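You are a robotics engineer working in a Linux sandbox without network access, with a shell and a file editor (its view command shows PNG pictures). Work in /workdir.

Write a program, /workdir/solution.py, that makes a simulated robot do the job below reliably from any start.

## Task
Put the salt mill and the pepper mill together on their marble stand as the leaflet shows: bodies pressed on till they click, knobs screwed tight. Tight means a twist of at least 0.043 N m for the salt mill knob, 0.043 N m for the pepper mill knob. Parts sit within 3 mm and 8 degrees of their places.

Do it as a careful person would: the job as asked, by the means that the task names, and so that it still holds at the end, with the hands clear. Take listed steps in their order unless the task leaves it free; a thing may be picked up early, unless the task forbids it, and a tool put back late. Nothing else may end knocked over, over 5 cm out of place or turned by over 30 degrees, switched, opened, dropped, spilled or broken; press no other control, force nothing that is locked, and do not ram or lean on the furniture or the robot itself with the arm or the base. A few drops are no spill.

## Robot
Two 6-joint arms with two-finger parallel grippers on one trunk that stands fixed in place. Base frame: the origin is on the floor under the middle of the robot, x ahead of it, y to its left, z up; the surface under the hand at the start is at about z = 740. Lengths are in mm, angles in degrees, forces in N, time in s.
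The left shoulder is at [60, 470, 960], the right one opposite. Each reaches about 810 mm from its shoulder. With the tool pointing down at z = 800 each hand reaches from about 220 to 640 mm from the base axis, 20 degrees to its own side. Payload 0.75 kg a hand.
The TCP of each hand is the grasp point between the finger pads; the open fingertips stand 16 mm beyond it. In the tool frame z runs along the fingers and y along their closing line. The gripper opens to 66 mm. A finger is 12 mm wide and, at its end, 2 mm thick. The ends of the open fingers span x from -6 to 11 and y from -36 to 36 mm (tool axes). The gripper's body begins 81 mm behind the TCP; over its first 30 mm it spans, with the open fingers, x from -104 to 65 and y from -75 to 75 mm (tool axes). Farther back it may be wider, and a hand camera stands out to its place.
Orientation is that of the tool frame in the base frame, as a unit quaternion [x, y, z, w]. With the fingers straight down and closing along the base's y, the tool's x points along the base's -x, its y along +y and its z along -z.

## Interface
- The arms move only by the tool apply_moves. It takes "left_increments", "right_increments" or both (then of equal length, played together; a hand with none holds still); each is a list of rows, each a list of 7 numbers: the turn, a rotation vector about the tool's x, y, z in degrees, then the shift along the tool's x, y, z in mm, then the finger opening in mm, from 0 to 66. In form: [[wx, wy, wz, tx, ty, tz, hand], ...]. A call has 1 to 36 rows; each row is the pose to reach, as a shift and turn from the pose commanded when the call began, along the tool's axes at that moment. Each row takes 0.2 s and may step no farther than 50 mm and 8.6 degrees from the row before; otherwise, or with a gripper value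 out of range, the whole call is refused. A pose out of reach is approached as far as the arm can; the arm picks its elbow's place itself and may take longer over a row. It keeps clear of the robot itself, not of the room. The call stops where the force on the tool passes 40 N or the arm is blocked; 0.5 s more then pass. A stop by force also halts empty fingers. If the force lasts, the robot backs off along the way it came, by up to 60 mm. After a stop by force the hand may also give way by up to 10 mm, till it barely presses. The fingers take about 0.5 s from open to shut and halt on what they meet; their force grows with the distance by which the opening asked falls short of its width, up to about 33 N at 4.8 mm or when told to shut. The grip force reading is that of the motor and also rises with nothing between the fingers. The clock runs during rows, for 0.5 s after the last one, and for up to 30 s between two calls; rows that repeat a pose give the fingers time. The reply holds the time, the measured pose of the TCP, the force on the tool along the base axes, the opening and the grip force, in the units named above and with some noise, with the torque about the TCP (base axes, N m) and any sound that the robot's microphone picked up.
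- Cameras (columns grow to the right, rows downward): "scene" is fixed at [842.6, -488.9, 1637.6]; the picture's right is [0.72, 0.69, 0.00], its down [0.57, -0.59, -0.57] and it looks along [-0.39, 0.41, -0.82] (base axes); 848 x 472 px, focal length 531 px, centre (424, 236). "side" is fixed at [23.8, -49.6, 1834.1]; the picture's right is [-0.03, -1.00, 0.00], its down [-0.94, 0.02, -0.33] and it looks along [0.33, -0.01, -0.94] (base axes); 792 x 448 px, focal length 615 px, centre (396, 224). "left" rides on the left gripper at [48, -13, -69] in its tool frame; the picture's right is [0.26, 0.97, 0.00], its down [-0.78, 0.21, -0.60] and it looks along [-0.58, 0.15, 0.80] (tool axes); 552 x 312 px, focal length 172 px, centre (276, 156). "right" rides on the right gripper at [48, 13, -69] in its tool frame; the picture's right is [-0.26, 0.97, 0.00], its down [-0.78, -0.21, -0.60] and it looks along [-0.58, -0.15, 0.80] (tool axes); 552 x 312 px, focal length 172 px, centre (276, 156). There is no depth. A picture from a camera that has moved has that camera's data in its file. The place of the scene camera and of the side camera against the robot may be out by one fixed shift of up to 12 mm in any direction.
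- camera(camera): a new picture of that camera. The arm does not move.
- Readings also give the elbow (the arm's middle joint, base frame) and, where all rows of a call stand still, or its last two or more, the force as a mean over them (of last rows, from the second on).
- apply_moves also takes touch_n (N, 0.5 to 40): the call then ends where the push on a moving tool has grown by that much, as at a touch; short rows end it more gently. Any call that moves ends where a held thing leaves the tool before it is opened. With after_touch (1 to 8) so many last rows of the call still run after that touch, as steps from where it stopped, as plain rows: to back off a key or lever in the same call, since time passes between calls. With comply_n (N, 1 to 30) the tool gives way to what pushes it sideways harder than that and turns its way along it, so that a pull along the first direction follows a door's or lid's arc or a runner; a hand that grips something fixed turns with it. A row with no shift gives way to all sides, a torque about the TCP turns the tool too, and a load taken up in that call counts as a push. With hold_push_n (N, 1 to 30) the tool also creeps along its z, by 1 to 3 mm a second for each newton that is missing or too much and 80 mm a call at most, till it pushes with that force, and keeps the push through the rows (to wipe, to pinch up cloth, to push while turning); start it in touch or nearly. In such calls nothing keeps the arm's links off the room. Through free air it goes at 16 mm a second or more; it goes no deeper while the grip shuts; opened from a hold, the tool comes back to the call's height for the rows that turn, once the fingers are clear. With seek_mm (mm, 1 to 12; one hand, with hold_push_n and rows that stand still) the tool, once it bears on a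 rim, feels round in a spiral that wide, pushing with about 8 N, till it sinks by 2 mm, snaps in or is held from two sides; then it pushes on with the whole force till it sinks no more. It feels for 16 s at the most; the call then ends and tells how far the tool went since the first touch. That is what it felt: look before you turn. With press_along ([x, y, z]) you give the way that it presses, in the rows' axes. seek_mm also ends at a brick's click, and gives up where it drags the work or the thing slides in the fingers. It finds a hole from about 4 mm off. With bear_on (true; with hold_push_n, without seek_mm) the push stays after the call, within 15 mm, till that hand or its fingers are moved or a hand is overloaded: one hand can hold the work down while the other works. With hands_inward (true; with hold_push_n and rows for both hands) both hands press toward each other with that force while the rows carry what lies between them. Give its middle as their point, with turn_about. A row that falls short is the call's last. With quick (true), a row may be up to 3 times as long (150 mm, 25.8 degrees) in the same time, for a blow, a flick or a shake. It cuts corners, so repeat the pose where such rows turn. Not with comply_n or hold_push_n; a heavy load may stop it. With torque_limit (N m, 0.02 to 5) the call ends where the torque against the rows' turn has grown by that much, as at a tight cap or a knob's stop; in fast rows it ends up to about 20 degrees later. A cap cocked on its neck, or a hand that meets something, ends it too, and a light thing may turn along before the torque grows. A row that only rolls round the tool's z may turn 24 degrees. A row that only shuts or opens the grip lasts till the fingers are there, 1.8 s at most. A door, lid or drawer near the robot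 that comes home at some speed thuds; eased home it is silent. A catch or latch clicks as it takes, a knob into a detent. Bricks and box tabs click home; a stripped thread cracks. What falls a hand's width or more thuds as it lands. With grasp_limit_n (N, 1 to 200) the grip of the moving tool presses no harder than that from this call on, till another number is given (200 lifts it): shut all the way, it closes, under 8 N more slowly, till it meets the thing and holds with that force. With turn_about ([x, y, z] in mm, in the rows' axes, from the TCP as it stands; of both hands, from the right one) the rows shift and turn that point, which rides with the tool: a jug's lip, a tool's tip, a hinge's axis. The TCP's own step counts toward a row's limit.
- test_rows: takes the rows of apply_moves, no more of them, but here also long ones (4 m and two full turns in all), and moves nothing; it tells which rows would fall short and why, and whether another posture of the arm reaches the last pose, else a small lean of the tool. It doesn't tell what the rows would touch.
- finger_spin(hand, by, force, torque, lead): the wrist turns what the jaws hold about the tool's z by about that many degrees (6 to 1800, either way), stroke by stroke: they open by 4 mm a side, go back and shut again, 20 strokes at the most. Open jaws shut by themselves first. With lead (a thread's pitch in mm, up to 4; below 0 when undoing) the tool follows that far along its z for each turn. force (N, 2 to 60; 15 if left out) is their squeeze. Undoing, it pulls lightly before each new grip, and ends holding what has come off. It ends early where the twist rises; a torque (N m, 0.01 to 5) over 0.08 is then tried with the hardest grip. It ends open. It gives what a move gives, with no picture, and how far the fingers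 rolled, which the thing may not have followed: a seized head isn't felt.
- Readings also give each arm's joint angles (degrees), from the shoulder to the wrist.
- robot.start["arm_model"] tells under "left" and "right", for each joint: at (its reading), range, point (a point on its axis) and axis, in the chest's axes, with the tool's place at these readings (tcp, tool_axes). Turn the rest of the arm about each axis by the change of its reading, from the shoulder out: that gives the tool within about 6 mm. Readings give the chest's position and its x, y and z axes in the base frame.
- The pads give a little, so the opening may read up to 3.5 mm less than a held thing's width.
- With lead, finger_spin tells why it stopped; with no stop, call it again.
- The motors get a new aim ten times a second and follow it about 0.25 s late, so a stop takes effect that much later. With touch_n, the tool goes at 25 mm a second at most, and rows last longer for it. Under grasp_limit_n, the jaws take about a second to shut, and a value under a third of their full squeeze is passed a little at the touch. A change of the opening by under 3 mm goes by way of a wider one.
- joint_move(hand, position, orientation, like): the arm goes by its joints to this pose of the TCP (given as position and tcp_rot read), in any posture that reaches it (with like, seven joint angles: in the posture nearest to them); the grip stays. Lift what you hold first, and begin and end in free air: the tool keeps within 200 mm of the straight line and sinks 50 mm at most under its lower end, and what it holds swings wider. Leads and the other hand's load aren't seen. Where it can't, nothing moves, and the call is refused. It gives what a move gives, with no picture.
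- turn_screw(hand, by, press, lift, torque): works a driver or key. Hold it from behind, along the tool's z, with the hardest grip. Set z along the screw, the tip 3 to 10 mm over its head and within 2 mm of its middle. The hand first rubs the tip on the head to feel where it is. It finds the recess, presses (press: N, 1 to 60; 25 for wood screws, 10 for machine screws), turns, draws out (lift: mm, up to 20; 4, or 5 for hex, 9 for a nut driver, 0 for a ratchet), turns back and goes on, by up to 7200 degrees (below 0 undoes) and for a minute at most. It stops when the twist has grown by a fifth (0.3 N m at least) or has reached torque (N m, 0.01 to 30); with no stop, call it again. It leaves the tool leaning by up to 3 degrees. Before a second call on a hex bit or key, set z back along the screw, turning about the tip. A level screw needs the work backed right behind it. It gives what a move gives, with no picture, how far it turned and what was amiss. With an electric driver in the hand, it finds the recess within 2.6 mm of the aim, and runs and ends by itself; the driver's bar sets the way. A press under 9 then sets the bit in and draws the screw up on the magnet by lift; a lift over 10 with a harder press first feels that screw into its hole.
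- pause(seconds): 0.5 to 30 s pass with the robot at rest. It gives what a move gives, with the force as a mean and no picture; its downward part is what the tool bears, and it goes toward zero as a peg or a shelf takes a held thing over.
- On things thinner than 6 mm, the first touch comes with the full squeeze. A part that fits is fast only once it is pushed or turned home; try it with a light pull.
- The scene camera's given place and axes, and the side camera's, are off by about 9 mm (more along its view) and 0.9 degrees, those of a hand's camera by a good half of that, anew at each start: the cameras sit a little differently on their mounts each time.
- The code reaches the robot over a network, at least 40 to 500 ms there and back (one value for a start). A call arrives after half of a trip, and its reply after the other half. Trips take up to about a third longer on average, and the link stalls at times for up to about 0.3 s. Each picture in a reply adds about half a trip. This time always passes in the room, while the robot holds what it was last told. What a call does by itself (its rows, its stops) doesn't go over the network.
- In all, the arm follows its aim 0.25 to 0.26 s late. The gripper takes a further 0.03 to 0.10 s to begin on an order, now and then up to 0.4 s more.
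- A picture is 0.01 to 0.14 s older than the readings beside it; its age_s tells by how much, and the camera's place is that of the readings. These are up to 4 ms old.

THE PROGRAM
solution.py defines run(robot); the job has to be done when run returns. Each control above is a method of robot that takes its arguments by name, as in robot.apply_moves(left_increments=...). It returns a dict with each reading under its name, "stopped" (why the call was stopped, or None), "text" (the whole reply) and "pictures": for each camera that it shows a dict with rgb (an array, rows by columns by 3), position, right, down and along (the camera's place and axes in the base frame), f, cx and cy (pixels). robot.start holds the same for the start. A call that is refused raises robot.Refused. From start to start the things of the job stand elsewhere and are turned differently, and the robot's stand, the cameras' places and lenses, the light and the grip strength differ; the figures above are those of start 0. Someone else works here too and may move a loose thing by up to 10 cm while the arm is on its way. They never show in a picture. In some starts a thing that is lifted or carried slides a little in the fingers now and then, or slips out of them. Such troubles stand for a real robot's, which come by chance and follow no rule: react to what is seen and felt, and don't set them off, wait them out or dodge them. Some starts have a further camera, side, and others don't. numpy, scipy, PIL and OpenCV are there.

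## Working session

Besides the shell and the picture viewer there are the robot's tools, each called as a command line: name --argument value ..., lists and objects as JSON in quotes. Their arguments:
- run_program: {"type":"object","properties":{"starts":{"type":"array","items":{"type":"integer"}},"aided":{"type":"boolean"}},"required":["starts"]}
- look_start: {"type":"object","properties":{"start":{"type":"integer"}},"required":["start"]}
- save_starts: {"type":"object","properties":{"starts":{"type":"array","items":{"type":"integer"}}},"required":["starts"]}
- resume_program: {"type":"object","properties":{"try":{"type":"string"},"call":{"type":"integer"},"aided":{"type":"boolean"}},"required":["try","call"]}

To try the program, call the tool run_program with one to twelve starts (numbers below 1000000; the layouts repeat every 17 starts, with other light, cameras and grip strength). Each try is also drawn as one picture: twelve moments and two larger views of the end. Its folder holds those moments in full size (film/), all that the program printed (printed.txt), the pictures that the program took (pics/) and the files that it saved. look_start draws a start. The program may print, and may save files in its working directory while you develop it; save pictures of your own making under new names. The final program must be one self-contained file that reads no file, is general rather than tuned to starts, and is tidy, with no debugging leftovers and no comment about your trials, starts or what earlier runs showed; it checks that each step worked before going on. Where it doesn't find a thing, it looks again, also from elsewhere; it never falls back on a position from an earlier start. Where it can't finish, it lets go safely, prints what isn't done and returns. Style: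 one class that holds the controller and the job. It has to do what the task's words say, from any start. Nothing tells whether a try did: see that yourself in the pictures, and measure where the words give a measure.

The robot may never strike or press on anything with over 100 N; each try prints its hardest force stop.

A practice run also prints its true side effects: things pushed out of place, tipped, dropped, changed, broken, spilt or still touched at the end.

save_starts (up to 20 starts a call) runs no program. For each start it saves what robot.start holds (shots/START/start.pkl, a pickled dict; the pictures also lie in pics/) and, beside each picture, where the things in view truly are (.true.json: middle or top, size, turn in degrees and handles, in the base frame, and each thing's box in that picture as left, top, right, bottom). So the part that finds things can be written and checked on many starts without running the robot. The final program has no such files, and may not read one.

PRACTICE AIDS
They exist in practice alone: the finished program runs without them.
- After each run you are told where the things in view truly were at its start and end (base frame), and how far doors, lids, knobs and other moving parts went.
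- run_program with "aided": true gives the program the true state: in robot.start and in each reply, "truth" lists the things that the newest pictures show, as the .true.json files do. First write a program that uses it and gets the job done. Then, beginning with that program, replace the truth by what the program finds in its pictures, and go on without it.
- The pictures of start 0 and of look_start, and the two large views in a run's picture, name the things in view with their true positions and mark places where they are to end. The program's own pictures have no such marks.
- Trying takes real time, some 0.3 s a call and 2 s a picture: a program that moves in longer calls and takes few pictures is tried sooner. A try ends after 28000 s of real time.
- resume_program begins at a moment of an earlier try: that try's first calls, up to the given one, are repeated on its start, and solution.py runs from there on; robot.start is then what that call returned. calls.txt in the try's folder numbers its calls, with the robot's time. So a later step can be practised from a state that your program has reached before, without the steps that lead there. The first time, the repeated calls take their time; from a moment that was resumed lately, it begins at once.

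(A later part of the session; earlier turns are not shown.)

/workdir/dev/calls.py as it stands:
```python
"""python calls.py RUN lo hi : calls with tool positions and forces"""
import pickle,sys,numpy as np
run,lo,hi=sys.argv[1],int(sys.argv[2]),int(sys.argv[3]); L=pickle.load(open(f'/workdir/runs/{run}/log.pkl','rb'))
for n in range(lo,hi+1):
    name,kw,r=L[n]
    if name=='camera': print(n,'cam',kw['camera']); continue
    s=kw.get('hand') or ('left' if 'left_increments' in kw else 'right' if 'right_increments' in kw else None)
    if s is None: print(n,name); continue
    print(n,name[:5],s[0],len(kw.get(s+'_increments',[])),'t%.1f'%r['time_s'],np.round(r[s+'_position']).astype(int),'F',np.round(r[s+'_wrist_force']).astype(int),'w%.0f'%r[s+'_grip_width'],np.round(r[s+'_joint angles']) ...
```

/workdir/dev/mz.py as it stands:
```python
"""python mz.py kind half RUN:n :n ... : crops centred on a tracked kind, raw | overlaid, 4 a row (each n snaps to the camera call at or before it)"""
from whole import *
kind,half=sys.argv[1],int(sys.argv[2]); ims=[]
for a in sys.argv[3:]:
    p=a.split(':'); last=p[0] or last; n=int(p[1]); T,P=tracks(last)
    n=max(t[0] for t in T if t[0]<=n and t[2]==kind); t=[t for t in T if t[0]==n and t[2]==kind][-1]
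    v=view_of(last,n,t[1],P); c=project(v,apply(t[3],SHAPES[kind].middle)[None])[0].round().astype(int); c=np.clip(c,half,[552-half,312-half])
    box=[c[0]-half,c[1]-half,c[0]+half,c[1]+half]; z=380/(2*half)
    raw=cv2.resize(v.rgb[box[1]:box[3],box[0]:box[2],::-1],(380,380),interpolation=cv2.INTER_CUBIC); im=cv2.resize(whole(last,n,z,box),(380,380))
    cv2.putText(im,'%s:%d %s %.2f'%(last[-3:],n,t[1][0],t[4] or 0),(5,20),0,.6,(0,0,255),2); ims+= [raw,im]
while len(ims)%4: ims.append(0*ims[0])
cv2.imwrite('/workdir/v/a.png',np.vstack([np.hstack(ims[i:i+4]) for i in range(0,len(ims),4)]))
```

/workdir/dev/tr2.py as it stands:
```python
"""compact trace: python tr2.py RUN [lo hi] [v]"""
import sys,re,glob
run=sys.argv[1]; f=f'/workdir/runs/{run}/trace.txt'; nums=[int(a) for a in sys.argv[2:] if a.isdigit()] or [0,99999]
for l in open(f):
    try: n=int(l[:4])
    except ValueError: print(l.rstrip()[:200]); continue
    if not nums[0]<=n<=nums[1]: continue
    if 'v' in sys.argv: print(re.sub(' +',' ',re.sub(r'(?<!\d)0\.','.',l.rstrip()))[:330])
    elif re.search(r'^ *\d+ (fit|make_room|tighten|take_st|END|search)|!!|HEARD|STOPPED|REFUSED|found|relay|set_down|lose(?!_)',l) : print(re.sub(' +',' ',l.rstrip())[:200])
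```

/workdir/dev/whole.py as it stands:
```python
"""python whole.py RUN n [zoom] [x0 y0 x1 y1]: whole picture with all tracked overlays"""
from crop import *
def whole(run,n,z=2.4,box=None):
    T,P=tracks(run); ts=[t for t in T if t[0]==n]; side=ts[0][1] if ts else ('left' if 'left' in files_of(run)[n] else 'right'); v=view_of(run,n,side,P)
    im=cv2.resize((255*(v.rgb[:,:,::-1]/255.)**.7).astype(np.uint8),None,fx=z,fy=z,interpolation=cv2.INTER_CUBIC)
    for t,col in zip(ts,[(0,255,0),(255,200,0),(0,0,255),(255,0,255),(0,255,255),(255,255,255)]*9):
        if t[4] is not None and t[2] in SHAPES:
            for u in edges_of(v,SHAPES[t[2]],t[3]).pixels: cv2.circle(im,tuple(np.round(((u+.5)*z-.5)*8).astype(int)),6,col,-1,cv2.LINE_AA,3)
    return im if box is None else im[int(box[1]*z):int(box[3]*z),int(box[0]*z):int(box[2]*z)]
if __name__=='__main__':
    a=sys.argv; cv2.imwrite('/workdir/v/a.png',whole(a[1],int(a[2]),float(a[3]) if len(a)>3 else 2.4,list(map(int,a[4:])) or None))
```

```bash
cd /workdir/dev; F='noplan|\. view|fell_into|identify|search|lose'; python tr2.py 040_start124 630 690 v | grep -v -E "$F" | cut -c1-220; echo; python tr2.py 040_start124 915 960 v | grep -v -E "$F" | cut -c1-220; echo;  python tr2.py 040_start119 500 580 v | grep -v -E "$F" | cut -c1-220
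```

```text
 632 . >25.5:29.8(1.5,F5) l:Ssha.47 l:Sbod.54 r:stan.30 r:Sfoo.27 r:Ssha.44 r:Sbod.26 r:Sbod.38 RECAP.38
 632 . => [ 7.48 -2.9 ] h29.9 l4.3
 634 . >25.5:29.1(5.0,F4) l:Ssha.51 l:Sbod.26 l:Sbod.38 RECAP.38
 635 . r:stan.33 r:Sfoo.27 r:Ssha.23 r:Sbod.39 => [ 7.4 -2.46] h29.5 l4.4
 637 . >25.5:29.4(2.1,F7) l:Ssha.33 l:Sbod.23 l:Sbod.26 RECAP.00
 638 . r:stan.33 r:Sfoo.25 r:Ssha.40 r:Sbod.18 r:Sbod.43 RECAP.43
 638 . => [ 6.67 -1.96] h29.8 l5.1
 640 . >25.5:29.0(1.9,F8) l:Ssha.30 l:Sbod.22 l:Sbod.18 RECAP.00
 641 . r:stan.32 r:Sfoo.24 r:Ssha.39 r:Sbod.21 r:Sbod.34 RECAP.00
 641 . => [-.32 1.88] h28.1 l1.2
 645 . >24.5:27.3(2.6,F8) >20.8:27.1(3.4,F11) l:Ssha.35 l:Sbod.34 r:stan.31 r:Sfoo.26 r:Ssha.51 r:Sbod.27 r:Sbod.40 RECAP.40
 645 . => [ 7.07 -1.39] h28.7 l3.4
 648 . >26.5:28.4(3.6,F8) >25.5:28.1(3.9,F8) l:Ssha.42 l:stan.05 l:Sbod.29 l:Sbod.27 RECAP.00
 649 . r:stan.31 r:Sfoo.27 r:Ssha.41 r:Sbod.28 r:Sbod.41 RECAP.41
 649 . => [ 7.2 -.83] h28.3 l2.9
 651 . >25.5:28.1(3.8,F7) l:Ssha.44 l:stan.08 l:Sbod.18 l:Sbod.16 RECAP.00
 652 . r:stan.32 r:Sfoo.27 r:Ssha.35 r:Sbod.43 => [ 7.07 -.64] h28.4 l3.1
 654 . >25.5:28.2(3.5,F6) l:Ssha.40 l:stan.06 l:Sbod.19 l:Sbod.26 RECAP.00
 655 . r:stan.32 r:Sfoo.28 r:Ssha.29 r:Sbod.41 => [ 6.89 -.33] h28.5 l3.5
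 657 . >25.5:28.0(4.0,F9) l:Ssha.44 l:stan.06 l:Sbod.19 l:Sbod.18 RECAP.00
 658 . r:stan.31 r:Sfoo.28 r:Ssha.43 r:Sbod.42 => [ 7.02 -.46] h28.3 l3.1
 661 . >24.6:28.1(3.6,F9) >20.9:27.5(5.7,F9) l:Ssha.48 l:stan.04 l:Sbod.12 l:Sbod.14 RECAP.00
 662 . r:stan.30 r:Sfoo.27 r:Ssha.38 r:Sbod.40 => [ 7.33 -.57] h28.0 l2.8
 665 . >26.5:28.0(3.2,F8) >25.5:27.7(3.5,F8) l:stan.16 l:Ssha.49 l:Sbod.24 l:Sbod.26 RECAP.00
 666 . r:stan.27 r:Sfoo.27 r:Sbod.41 => [ 6.95 -.81] h27.7 l2.6
 668 . >25.5:27.5(4.7,F9) l:stan.13 l:Ssha.47 l:Sbod.17 l:Sbod.27 RECAP.00
 669 . r:stan.29 r:Sfoo.25 r:Sbod.41 => [ 7.13 -.4 ] h27.7 l2.5
 669 !! the body swivels in the fingers
 676 set_down left [t977 r1538 c202]
 686 . l:Sbod.26 l:Sbod.34 l:Skno.51
 688 fit body salt [t995 r1553 c202]
 688 . plan l t50 o65 c1.4
 688 pick Sbody [t995 r1561 c205]

 916 . >17.7:23.1(1.5,F5) r:Psha.45 r:Pbod.43 l:stan.39 l:Pfoo.28 l:Psha.33 l:Pbod.40 => [-.12 1.33] h23.2 l1.1
 920 . >26.5:23.7(.9,F3) >25.5:31.7(3.5,F6) r:Psha.55 r:Pbod.47 l:stan.37 l:Pfoo.29 l:Prin.30 l:Pbod.34 => [2.26 .92] h31.9 l.8
 923 . >25.5:28.7(3.8,F-1) r:Psha.35 r:Pbod.51 l:stan.38 l:Pfoo.28 l:Pbod.37 => [ 2.52 -1.15] h28.9 l.6
 926 . >25.5:28.7(3.1,F2) r:Psha.46 r:Pbod.45 l:stan.38 l:Pfoo.29 l:Pbod.39 => [ 2.91 -1.78] h28.8 l.4
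 929 . >25.5:28.8(3.5,F2) r:Psha.45 r:Pbod.49 l:stan.38 l:Pfoo.26 l:Pbod.42 => [ 3.01 -1.87] h28.9 l.3
 933 . >25.0:28.5(3.5,F0) >21.2:28.4(3.7,F2) r:Psha.54 r:Pbod.49 l:stan.38 l:Pfoo.26 l:Pbod.42 => [ 2.7 -2.01] h28.6 l.8
 937 . >26.5:28.6(3.6,F4) >25.5:28.7(3.6,F4) r:Psha.57 r:Pbod.51 l:stan.37 l:Pfoo.26 l:Pbod.44 => [ 2.76 -2.34] h28.7 l.4
 940 . >25.5:28.7(3.2,F7) r:Psha.35 r:Pbod.53 l:stan.39 l:Pfoo.25 l:Pbod.45 => [ 2.52 -2.32] h28.9 l.2
 943 . >25.5:29.0(3.4,F6) r:Psha.41 r:Pbod.51 l:stan.38 l:Pfoo.26 l:Pbod.45 => [ 2.44 -2.37] h29.0 l.3
 946 . >25.5:29.2(2.8,F3) r:Psha.58 r:Pbod.51 l:stan.39 l:Pfoo.25 l:Pbod.46 => [ 2.26 -2.24] h29.2 l.6
 950 . >25.3:29.0(3.2,F3) >21.4:28.9(3.6,F5) r:Psha.49 r:Pbod.60 l:stan.39 l:Pfoo.27 l:Pbod.46 => [ 2.27 -2.01] h29.0 l.2
 954 . >26.5:29.0(3.2,F3) >25.5:29.0(3.3,F1) r:Psha.60 r:Pbod.62 l:stan.39 l:Pfoo.25 l:Pbod.48 => [ 2.47 -2.12] h29.0 l.3
 954 !! the body swivels in the fingers

 507 . l:Sspr.27 l:Skno.40 l:Sspr.33 l:Sspr.28 w11.8
 510 . l:Sspr.40
 510 insert left Sspring [t717 r1480 c203]
 510 REFUSED joint_move it found no way there; nothing moved
 519 . l:Ssha.35 l:Sspr.31 r:stan.38 r:Sfoo.46 r:Ssha.41 r:Srin.52 r:Sspr.45 => [-1.24 -.32] h191.9 l.2
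 522 . >175.0:173.1(1.2,F5) l:Ssha.32 l:stan.02 l:Sspr.29 r:stan.38 r:Sfoo.49 r:Ssha.42 r:Srin.53 r:Sspr.26 => [-.46 .99] h172.8 l1.1
 523 . >166.0:164.6(1.1,F4)
 523 thread Sspring 157 shaft 1.60
 526 . >161.0:161.2(.8,F5) l:Ssha.34 l:stan.02 l:Sspr.25 r:stan.43 r:Sfoo.50 r:Ssha.40 r:Srin.54 r:Sspr.24 => [-.01 .32] h161.6 l.8
 529 . >157.4:154.4(1.0,F4) >153.2:151.9(1.2,F3) >149.0:149.5(1.8,F4)
 529 lower Sspring shaft 34
 539 . >137.9:137.9(1.1,F6) >126.2:127.2(.9,F4) >114.6:114.4(1.3,F4) >102.9:102.4(.9,F4) >91.3:90.9(.6,F4) >79.6:80.4(.6,F4) >68.0:67.3(.9,F3) >56.3:55.8(.7,F3) >44.7:43.0(1.5,F5) >33.0:32.2(1.3,F5)
 542 inspect Sspring
 544 . l:stan.36 l:Sfoo.41 l:Ssha.40 l:Srin.44 l:Sspr.18 r:stan.43 r:Sfoo.47 r:Ssha.36 r:Srin.43 => [-.36 1.26] h22.8 l.7
 546 . l:stan.38 l:Sfoo.42 l:Ssha.37 l:Srin.46 l:Sspr.16 r:stan.43 r:Sfoo.47 r:Ssha.38 r:Srin.43 => [-.45 1.3 ] h22.9 l.7
 546 !! the spring is not in its place
 550 fit spring salt [t765 r1538 c208]
 554 . r:Ssha.53 r:Srin.61 r:Sfoo.50 r:stan.34 r:Sbus.44 r:Psha.60 r:Prin.23 r:Pfoo.27 r:Sspr.23 => Sspring [424.8 -86.2 791.8] l1
 554 . NOVIEW
 558 . r:Ssha.52 r:Srin.39 r:Sfoo.56 r:Psha.47 r:stan.35 r:Prin.43 r:Pfoo.35 r:Sbus.33 r:Sspr.28 => Sspring [425.4 -86.6 791.5] l2
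 560 fit spring pepper [t782 r1556 c211]
 560 . plan r t40 o32 c1.0
 560 pick Pspring [t782 r1560 c213]
 571 . r:Pspr.30 r:Pbod.66 r:Pbus.50 r:Pspr.46 r:Pspr.33 w11.8
 574 . r:Pspr.46
 574 insert right Pspring [t801 r1577 c214]
```

```bash
cd /workdir/dev; F='noplan|\. view|fell_into|identify|search|lose'; python tr2.py 040_start125 1025 1110 v | grep -v -E "$F" | cut -c1-200; python tr2.py 040_start125 0 210 v | grep found | cut -c1-250; echo; python tr2.py 040_start131 1255 1330 v | grep -v -E "$F" | cut -c1-200; python tr2.py 040_start131 0 210 v | grep found | cut -c1-250; echo; python tr2.py 040_start121 630 740 v | grep -v -E "$F" | cut -c1-200; python tr2.py 040_start131 222 230 v; python tr2.py 040_start130 365 372 v; cat /tmp/s134.txt
```

```text
1025 . r:Pbod.49 r:stan.53 r:Psha.10 r:Ptop.62 l:stan.27 l:Pbod.20 l:Pfoo.05 l:Psha.40 l:Ptop.46 => [-.37 -1.68] h112.5 l1.1
1027 . r:Pbod.51 r:stan.55 r:Psha.07 r:Ptop.57 l:stan.28 l:Pbod.25 l:Pfoo.05 l:Psha.41 l:Ptop.50 => [-.36 -1.63] h112.4 l1.6
1032 fit knob salt [t1641 r2716 c337]
1032 relay Sknob [t1641 r2716 c337]
1032 !! the knob cannot be brought to its place
1032 fit knob salt [t1641 r2716 c337]
1042 found Skno.16 missing []
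1045 . l:Skno.29 => Sknob [445.7 275.4 760.9] l0
1045 . NOVIEW
1048 . l:Skno.29 => Sknob [445.5 275.7 760.7] l0
1050 found Skno.18 missing []
1050 . plan l t30 o32 c1.4
1050 pick Sknob [t1673 r2748 c343]
1061 . l:Skno.28 l:Skno.19 l:Skno.21 w15.9
1064 . l:Skno.20
1064 insert left Sknob [t1697 r2766 c344]
1071 . l:Stop.21 l:Sbod.22 l:Ssha.15 l:stan.16 l:Skno.30 r:stan.46 r:Stop.18 r:Sbod.21 r:Sfoo.22 r:Ssha.22 r:Skno.56 => [-.6 -1.29] h185.0 l2.9
1074 . >175.0:174.8(1.8,F-2) l:Stop.27 l:Sbod.16 l:stan.13 l:Ssha.08 l:Skno.28 r:stan.36 r:Sbod.18 r:Stop.20 r:Sfoo.20 r:Ssha.20 r:Skno.18 => [2.17 1.13] h175.0 l.5
1075 . >166.0:164.4(1.4,F5)
1075 thread Sknob 157 shaft .90
1078 . >161.0:162.1(.3,F4) l:Stop.24 l:Sbod.18 l:stan.14 l:Ssha.32 l:Skno.22 r:stan.41 r:Sbod.17 r:Stop.25 r:Sfoo.08 r:Ssha.08 r:Skno.25 => [-.47 .18] h162.3 l.6
1081 . >157.9:158.5(1.6,F4) >153.4:154.2(.5,F4) >149.0:151.4(1.3,F6)
1084 inspect Sknob
1086 . l:Sbod.11 l:Stop.16 l:stan.12 l:Skno.32 r:stan.40 r:Sbod.21 r:Stop.25 r:Sfoo.11 r:Skno.27 => [.23 1.17] h151.6 l1.1
1088 . l:Sbod.15 l:Stop.16 l:stan.14 l:Skno.33 r:stan.40 r:Sbod.26 r:Stop.32 r:Sfoo.10 r:Skno.31 => [.26 .92] h151.6 l1.2
1092 tighten salt [t1739 r2816 c348]
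1092 . hold top right stroke 105 c6
1096 . r:Sbod.21 r:Stop.37 r:Skno.35 => [.2 .16] h152.0 l1.1
1105 . r:Stop.60 r:Skno.26 r:Stop.62 r:Skno.28 w50.5
1110 . l:Stop.13 l:Sbod.30 l:stan.04 l:Skno.34 => [.17 .45] h151.9 l1.3
 100 found Ssha.18 Psha.30 Sfoo.29 Pfoo.33/28 Ptop.53 Stop.10 Sbus.26 Pbus.32 Pbod.45 Sbod.20 Pkno.31 Skno.28 Prin.42 Srin.33 Pspr.24 Sspr.05 missing []
 204 found Sfoo.43 Sbus.36 Pkno.46 Pfoo.31/27 Stop.18 Sbod.25 Skno.18/90 Pspr.25 Sspr.13 missing [('bush', 'pepper')]
 204 found Pfoo.31/27 Stop.19 Sbod.26 Skno.18/90 Pspr.25 Sspr.13 missing [('bush', 'pepper')]

1255 . r:stan.35 r:Pbod.41 r:Pfoo.15 r:Psha.27 r:Pbus.40 l:Pbod.48 l:Psha.26 l:Pbus.43 => [-.16 -1.16] h104.5 l1.5
1259 fit top salt [t1870 r2927 c508]
1259 relay Stop [t1870 r2927 c508]
1259 !! the top cannot be brought to its place
1259 fit top salt [t1870 r2927 c508]
 101 found Psha.30 Ssha.24 Pfoo.46 Sfoo.30 Ptop.51 Stop.26 Sbus.26 Pbus.24 Pbod.57 Sbod.31/91 Skno.29 Pkno.10 Prin.49 Srin.35 Pspr.22 Sspr.17 missing []
 179 found Sfoo.50 Sbus.42 Pkno.48 Stop.33 Pbus.27/10 Sbod.30/91 Skno.22 Sspr.26 Pspr.18 missing []
 179 found Stop.33 Pbus.30/10 Sbod.29/91 Skno.27 Sspr.32 Pspr.17 missing []

 634 . r:Pbus.43 r:Pbus.59
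 636 relay Pspring [t838 r2017 c234]
 636 . plan r t90 o32 c10.6
 636 . plan r t55 o32 c2.5
 636 pick Pspring
 640 . r:Pspr.24
 640 !! the spring has to be taken another way
 642 fit spring pepper [t855 r2048 c240]
 642 relay Pspring [t855 r2053 c242]
 642 . plan r t-25 o32 c1.9
 642 . plan r t25 o32 c1.1
 642 pick Pknob
 654 . r:Pkno.61 r:Pspr.22 r:Pkno.47 r:Pkno.42 w16.1
 657 . r:Pkno.44
 657 set_down right
 668 . r:Pkno.29 r:Pkno.61
 670 relay Pspring [t904 r2129 c263]
 670 . plan r t90 o32 c11.3
 670 . plan r t75 o19 c8.4
 670 pick Pspring
 673 . r:Pspr.26 r:Pbod.44
 673 !! the spring has to be taken another way
 675 fit spring pepper [t919 r2159 c270]
 675 relay Pspring [t919 r2167 c272]
 675 !! the spring cannot be brought to its place
 675 fit spring pepper [t919 r2192 c281]
 704 found Pspr.15/90 missing []
 707 . r:Pbod.33 r:Pspr.30 => Pspring [ 574.9 -357.8 746.1] l90
 707 . NOVIEW
 711 . r:Pbod.20 r:Pspr.26 => Pspring [ 574.9 -356.4 744.1] l90
 715 found Pspr.15/92 missing []
 715 relay Pspring [t974 r2245 c289]
 715 . plan r t90 o32 c8.1
 715 . plan r t75 o19 c8.4
 715 pick Pspring
 727 . r:Pspr.26 r:Pspr.46 r:Pspr.52 w21.9
 730 . r:Pspr.55
 730 set_down right
 226 fit foot pepper [t362 r680 c201]
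 226 fell_into_place foot pepper [t362 r680 c201]
 226 . plan r t15 o66 c.5
 226 pick Pfoot [t362 r690 c204]
 229 . r:Pfoo.06
 229 lose Pfoot
 229 !! the foot is not where it was
 365 fit ring salt [t528 r1009 c138]
 365 fell_into_place ring salt [t528 r1009 c138]
 365 . plan l t45 o48 c2.3
 365 pick Sring [t528 r1024 c143]
 371 . l:Srin.42 l:Stop.31 l:Srin.03
 371 lose Sring
 371 !! the ring is not where it was
```

```bash
cd /workdir/dev; export OMP_NUM_THREADS=1 OPENBLAS_NUM_THREADS=1; python mz.py top 45 040_start134:1350 :1355 :1430 :1435 :1516 :1522 :1533 :1540 2>&1 | tail -3; python tr2.py 040_start135 790 825 v | cut -c1-160; python calls.py 040_start135 806 821 | cut -c1-140;  python tr2.py 040_start131 1259 1330 v | cut -c1-200 | head -20
```

```text
 793 . plan r t-35 o52 c2.9
 793 pick Pbush [t894 r1816 c203]
 806 . r:Pbus.49 r:Ptop.23 r:Pbus.33 r:Pbus.51 w36.8
 809 . r:Pbus.54
 809 set_down right [t913 r1834 c204]
 809 !! the bush cannot be put down as it is held
 811 set_down right [t916 r1838 c204]
 819 . r:Pbus.51
 819 HEARD thud
 821 . r:Pbus.08
 821 lose Pbush [t927 r1851 c204]
 821 !! the bush is not where it was
 823 fit bush pepper [t931 r1854 c204]
 823 fell_into_place bush pepper [t931 r1854 c204]
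 823 search [t931 r1854 c204]
806 apply r 1 t909.6 [ 536 -344  769] F [-14  -1   3] w37 [ 2 49  0 77 35 68 58] []  
807 apply r 1 t910.4 [ 536 -344  768] F [ 6 -1 -2] w37 [ 2 49  0 77 35 68 58] []  
808 apply r 8 t912.6 [ 535 -344  825] F [ 2 -1 -8] w37 [ 2 43  0 77 34 73 62] []  
809 cam right
810 joint r 0 t915.0 [ 269 -474 1040] F [7 0 5] w37 [  1 -28   0 121  -2  88   0] [ 268 -475 1042]  
811 pause
812 joint r 0 t918.7 [307 -88 788] F [ -8 -10   4] w37 [49 48  0 73 18 81 36] [311 -82 793]  
813 pause
814 cam right
815 apply r 3 t921.3 [311 -88 762] F [-11 -12   3] w37 [47 55  0 67 22 86 33] []  
816 apply r 1 t922.1 [309 -87 758] F [-4 -4  3] w37 [47 56  0 67 23 86 32] []  
817 apply r 1 t922.9 [309 -86 757] F [-6 -7  8] w37 [47 56  0 67 23 85 32] []  
818 apply r 1 t923.6 [309 -86 757] F [-1 -1  0] w37 [47 56  0 67 23 85 32] []  
819 apply r 1 t924.6 [309 -86 757] F [-1  0 -1] w52 [47 56  0 67 23 85 32] [] thud 
820 apply r 9 t927.1 [350 -84 815] F [-14 -12   3] w52 [44 56  0 53 22 98 34] []  
821 cam right
1259 fit top salt [t1870 r2927 c508]
1259 fell_into_place top salt [t1870 r2927 c508]
1259 . noplan
1259 relay Stop [t1870 r2927 c508]
1259 lose Stop
1259 !! the top cannot be brought to its place
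1259 fit top salt [t1870 r2927 c508]
1259 fell_into_place top salt [t1870 r2927 c508]
1259 search [t1870 r2927 c508]
1270 identify
```

View /workdir/v/a.png

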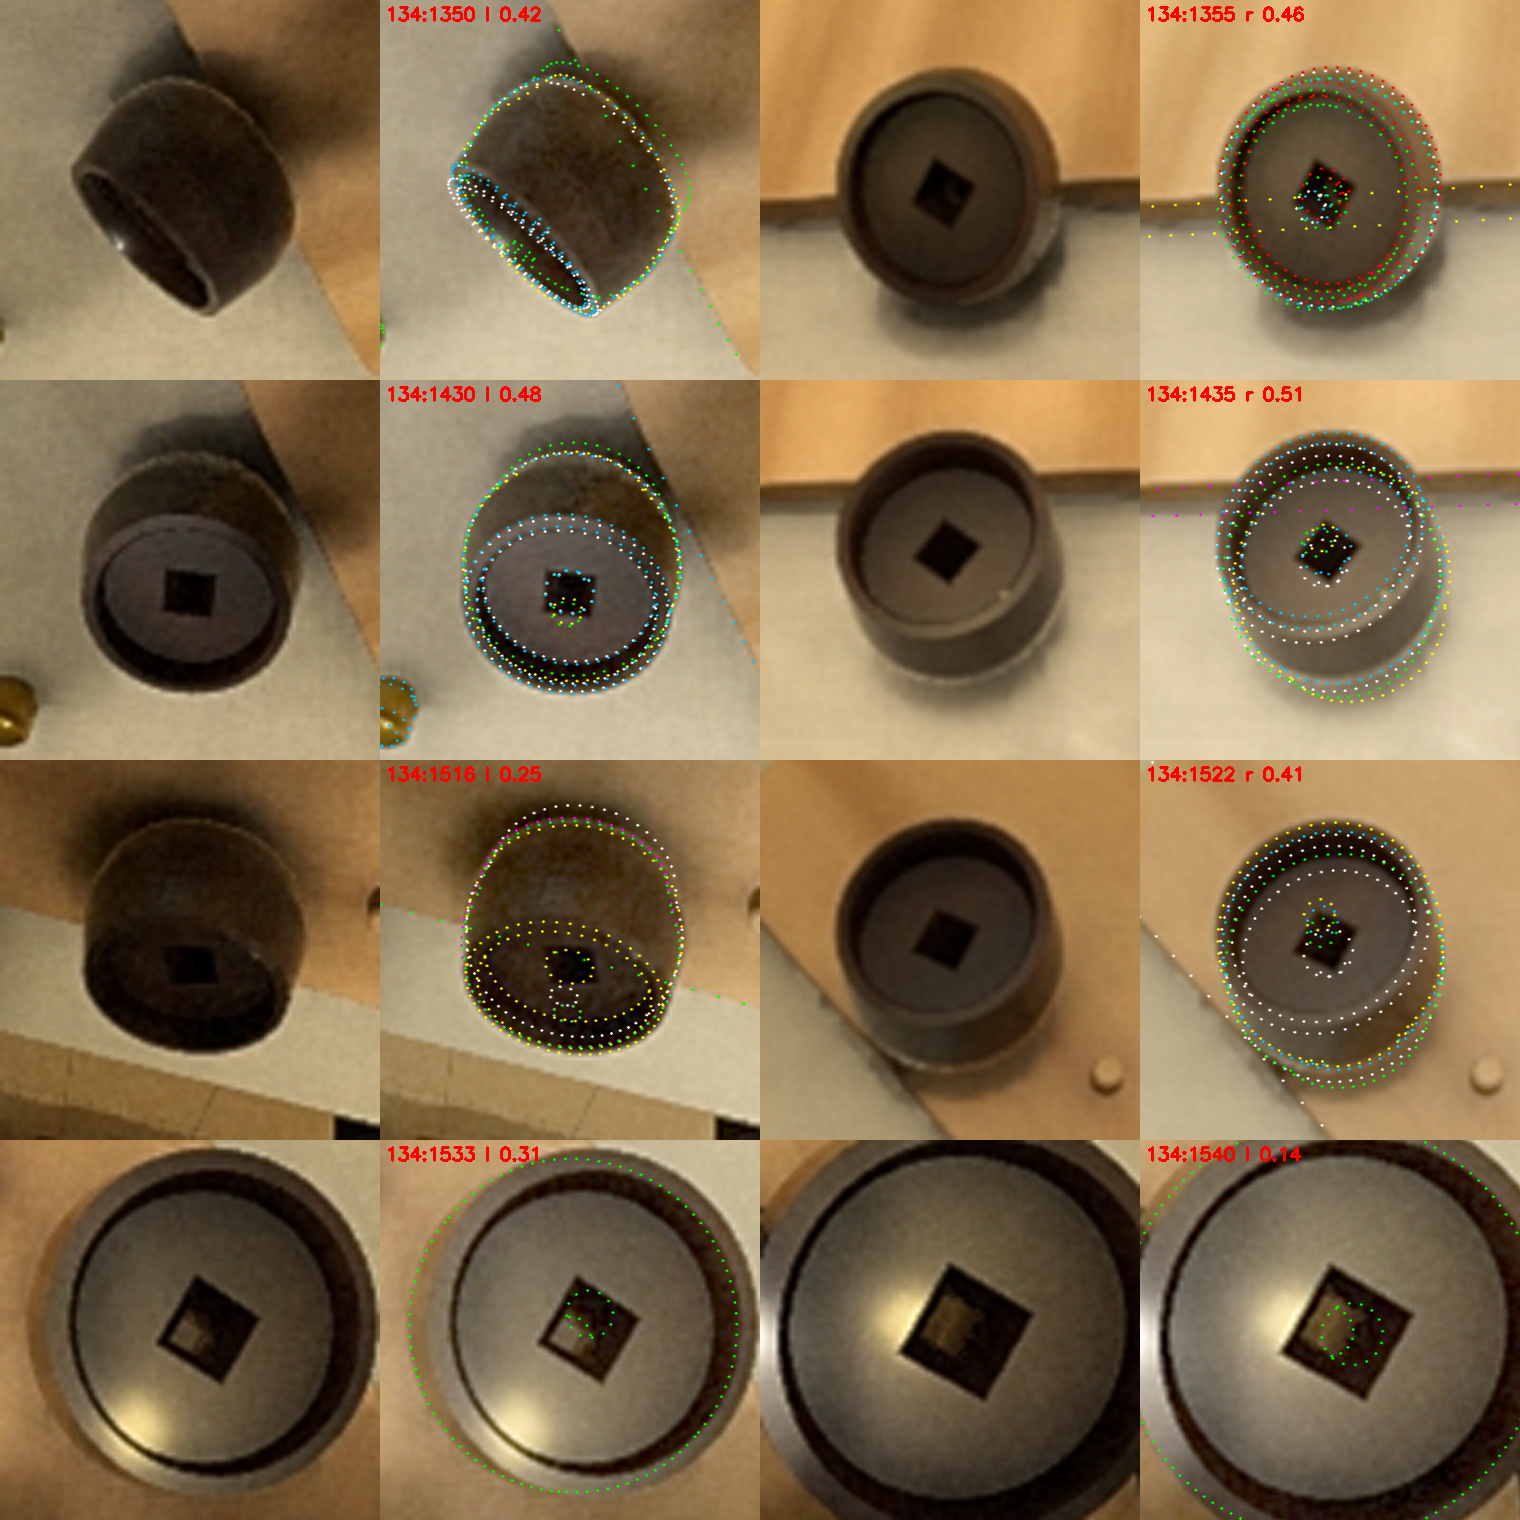

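```bash
pkill -f snapall; cd /workdir/dev; ls; wc -l src/*; cat ed.py; cat build.py
```

```text
__pycache__
ba.pkl
ba.py
base.py
build.py
cal.pkl
calls.py
crop.py
crops.py
crops2.py
data.py
e1.py
e60.py
e61.py
e62.py
e63.py
e64.py
ed.py
em.py
ev.py
exp.py
fing.pkl
fing.py
fing2.pkl
fitlag.py
flip.py
inject.py
insp.py
jl.py
kid.py
kin.py
lay.py
lint.py
mem.py
mem2.py
mem3.py
moved.py
multi.py
mz.py
notight.py
off.py
ov.py
pnp.py
prep.py
replay.py
s1.py
shfit.py
sid.py
snap
snap.py
snapall.py
src
src_035
src_036
src_037
src_038
src_039
src_040
src_040_before
state.py
stop2.py
t10.py
t11.py
t12.py
t13.py
t14.py
t15.py
t16.py
t17.py
t18.py
t19.py
t20.py
t21.py
t22.py
t23.py
t24.py
t25.py
t26.py
t27.py
t28.py
t29.py
t3.py
t30.py
t31.py
t32.py
t33.py
t34.py
t35.py
t36.py
t37.py
t38.py
t39.py
t4.py
t40.py
t41.py
t42.py
t43.py
t44.py
t5.py
t50.py
t51.py
t52.py
t53.py
t54.py
t55.py
t56.py
t57.py
t58.py
t59.py
t6.py
t60.py
t61.py
t62.py
t63.py
t64.py
t65.py
t66.py
t7.py
t8.py
t9.py
t_fing.py
t_fing2.py
t_kin.py
tr.py
tr2.py
trace.py
tw.py
view.py
vis0.py
where.py
whole.py
world.py
wrap.py
x1.py
x2.py
x3.py
x4.py
x5.py
x6.py
x7.py
   210 src/a_geom.py
   509 src/b_shape.py
   139 src/c_core.py
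   137 src/d_move.py
   504 src/e_see.py
   262 src/f_plan.py
   596 src/g_job.py
  2357 total
def sub(f,a,b):
    p='/workdir/dev/src/'+[x for x in __import__('os').listdir('/workdir/dev/src') if x.startswith(f)][0]
    s=open(p).read(); assert s.count(a)==1,(f,s.count(a),a); open(p,'w').write(s.replace(a,b))
def put(f,name,text):
    """replace method `name` by text"""
    import re
    p='/workdir/dev/src/'+[x for x in __import__('os').listdir('/workdir/dev/src') if x.startswith(f)][0]
    s=open(p).read(); a=s.index('    def '+name+'('); m=re.search(r'\n(    def |    # ---|    @|\ndef )',s[a+5:]); b=a+5+m.start()+1 if m else len(s)
    open(p,'w').write(s[:a]+(text.strip('\n')+'\n\n' if text.strip() else '')+s[b:])
import glob,sys
src=''.join(open(f).read()+('' if i<1 else '\n') for i,f in enumerate(sorted(glob.glob('/workdir/dev/src/*.py'))))
import re
src=re.sub(r'\n{3,}(?=    )','\n\n',src); src=re.sub(r'\n{4,}','\n\n\n',src).rstrip('\n')+'\n'
if 'clean' not in sys.argv:
    src="import os\nENV0={k:v for k,v in os.environ.items() if 'THREADS' in k}\nos.environ['OMP_NUM_THREADS']=os.environ['OPENBLAS_NUM_THREADS']='1'\n"+src+open('/workdir/dev/trace.py').read()+''.join(open('/workdir/dev/'+f).read() for f in sys.argv[1:] if f.endswith('.py'))
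compile(src,'solution.py','exec'); open('/workdir/solution.py','w').write(src); print(len(src.splitlines()),'lines')
```

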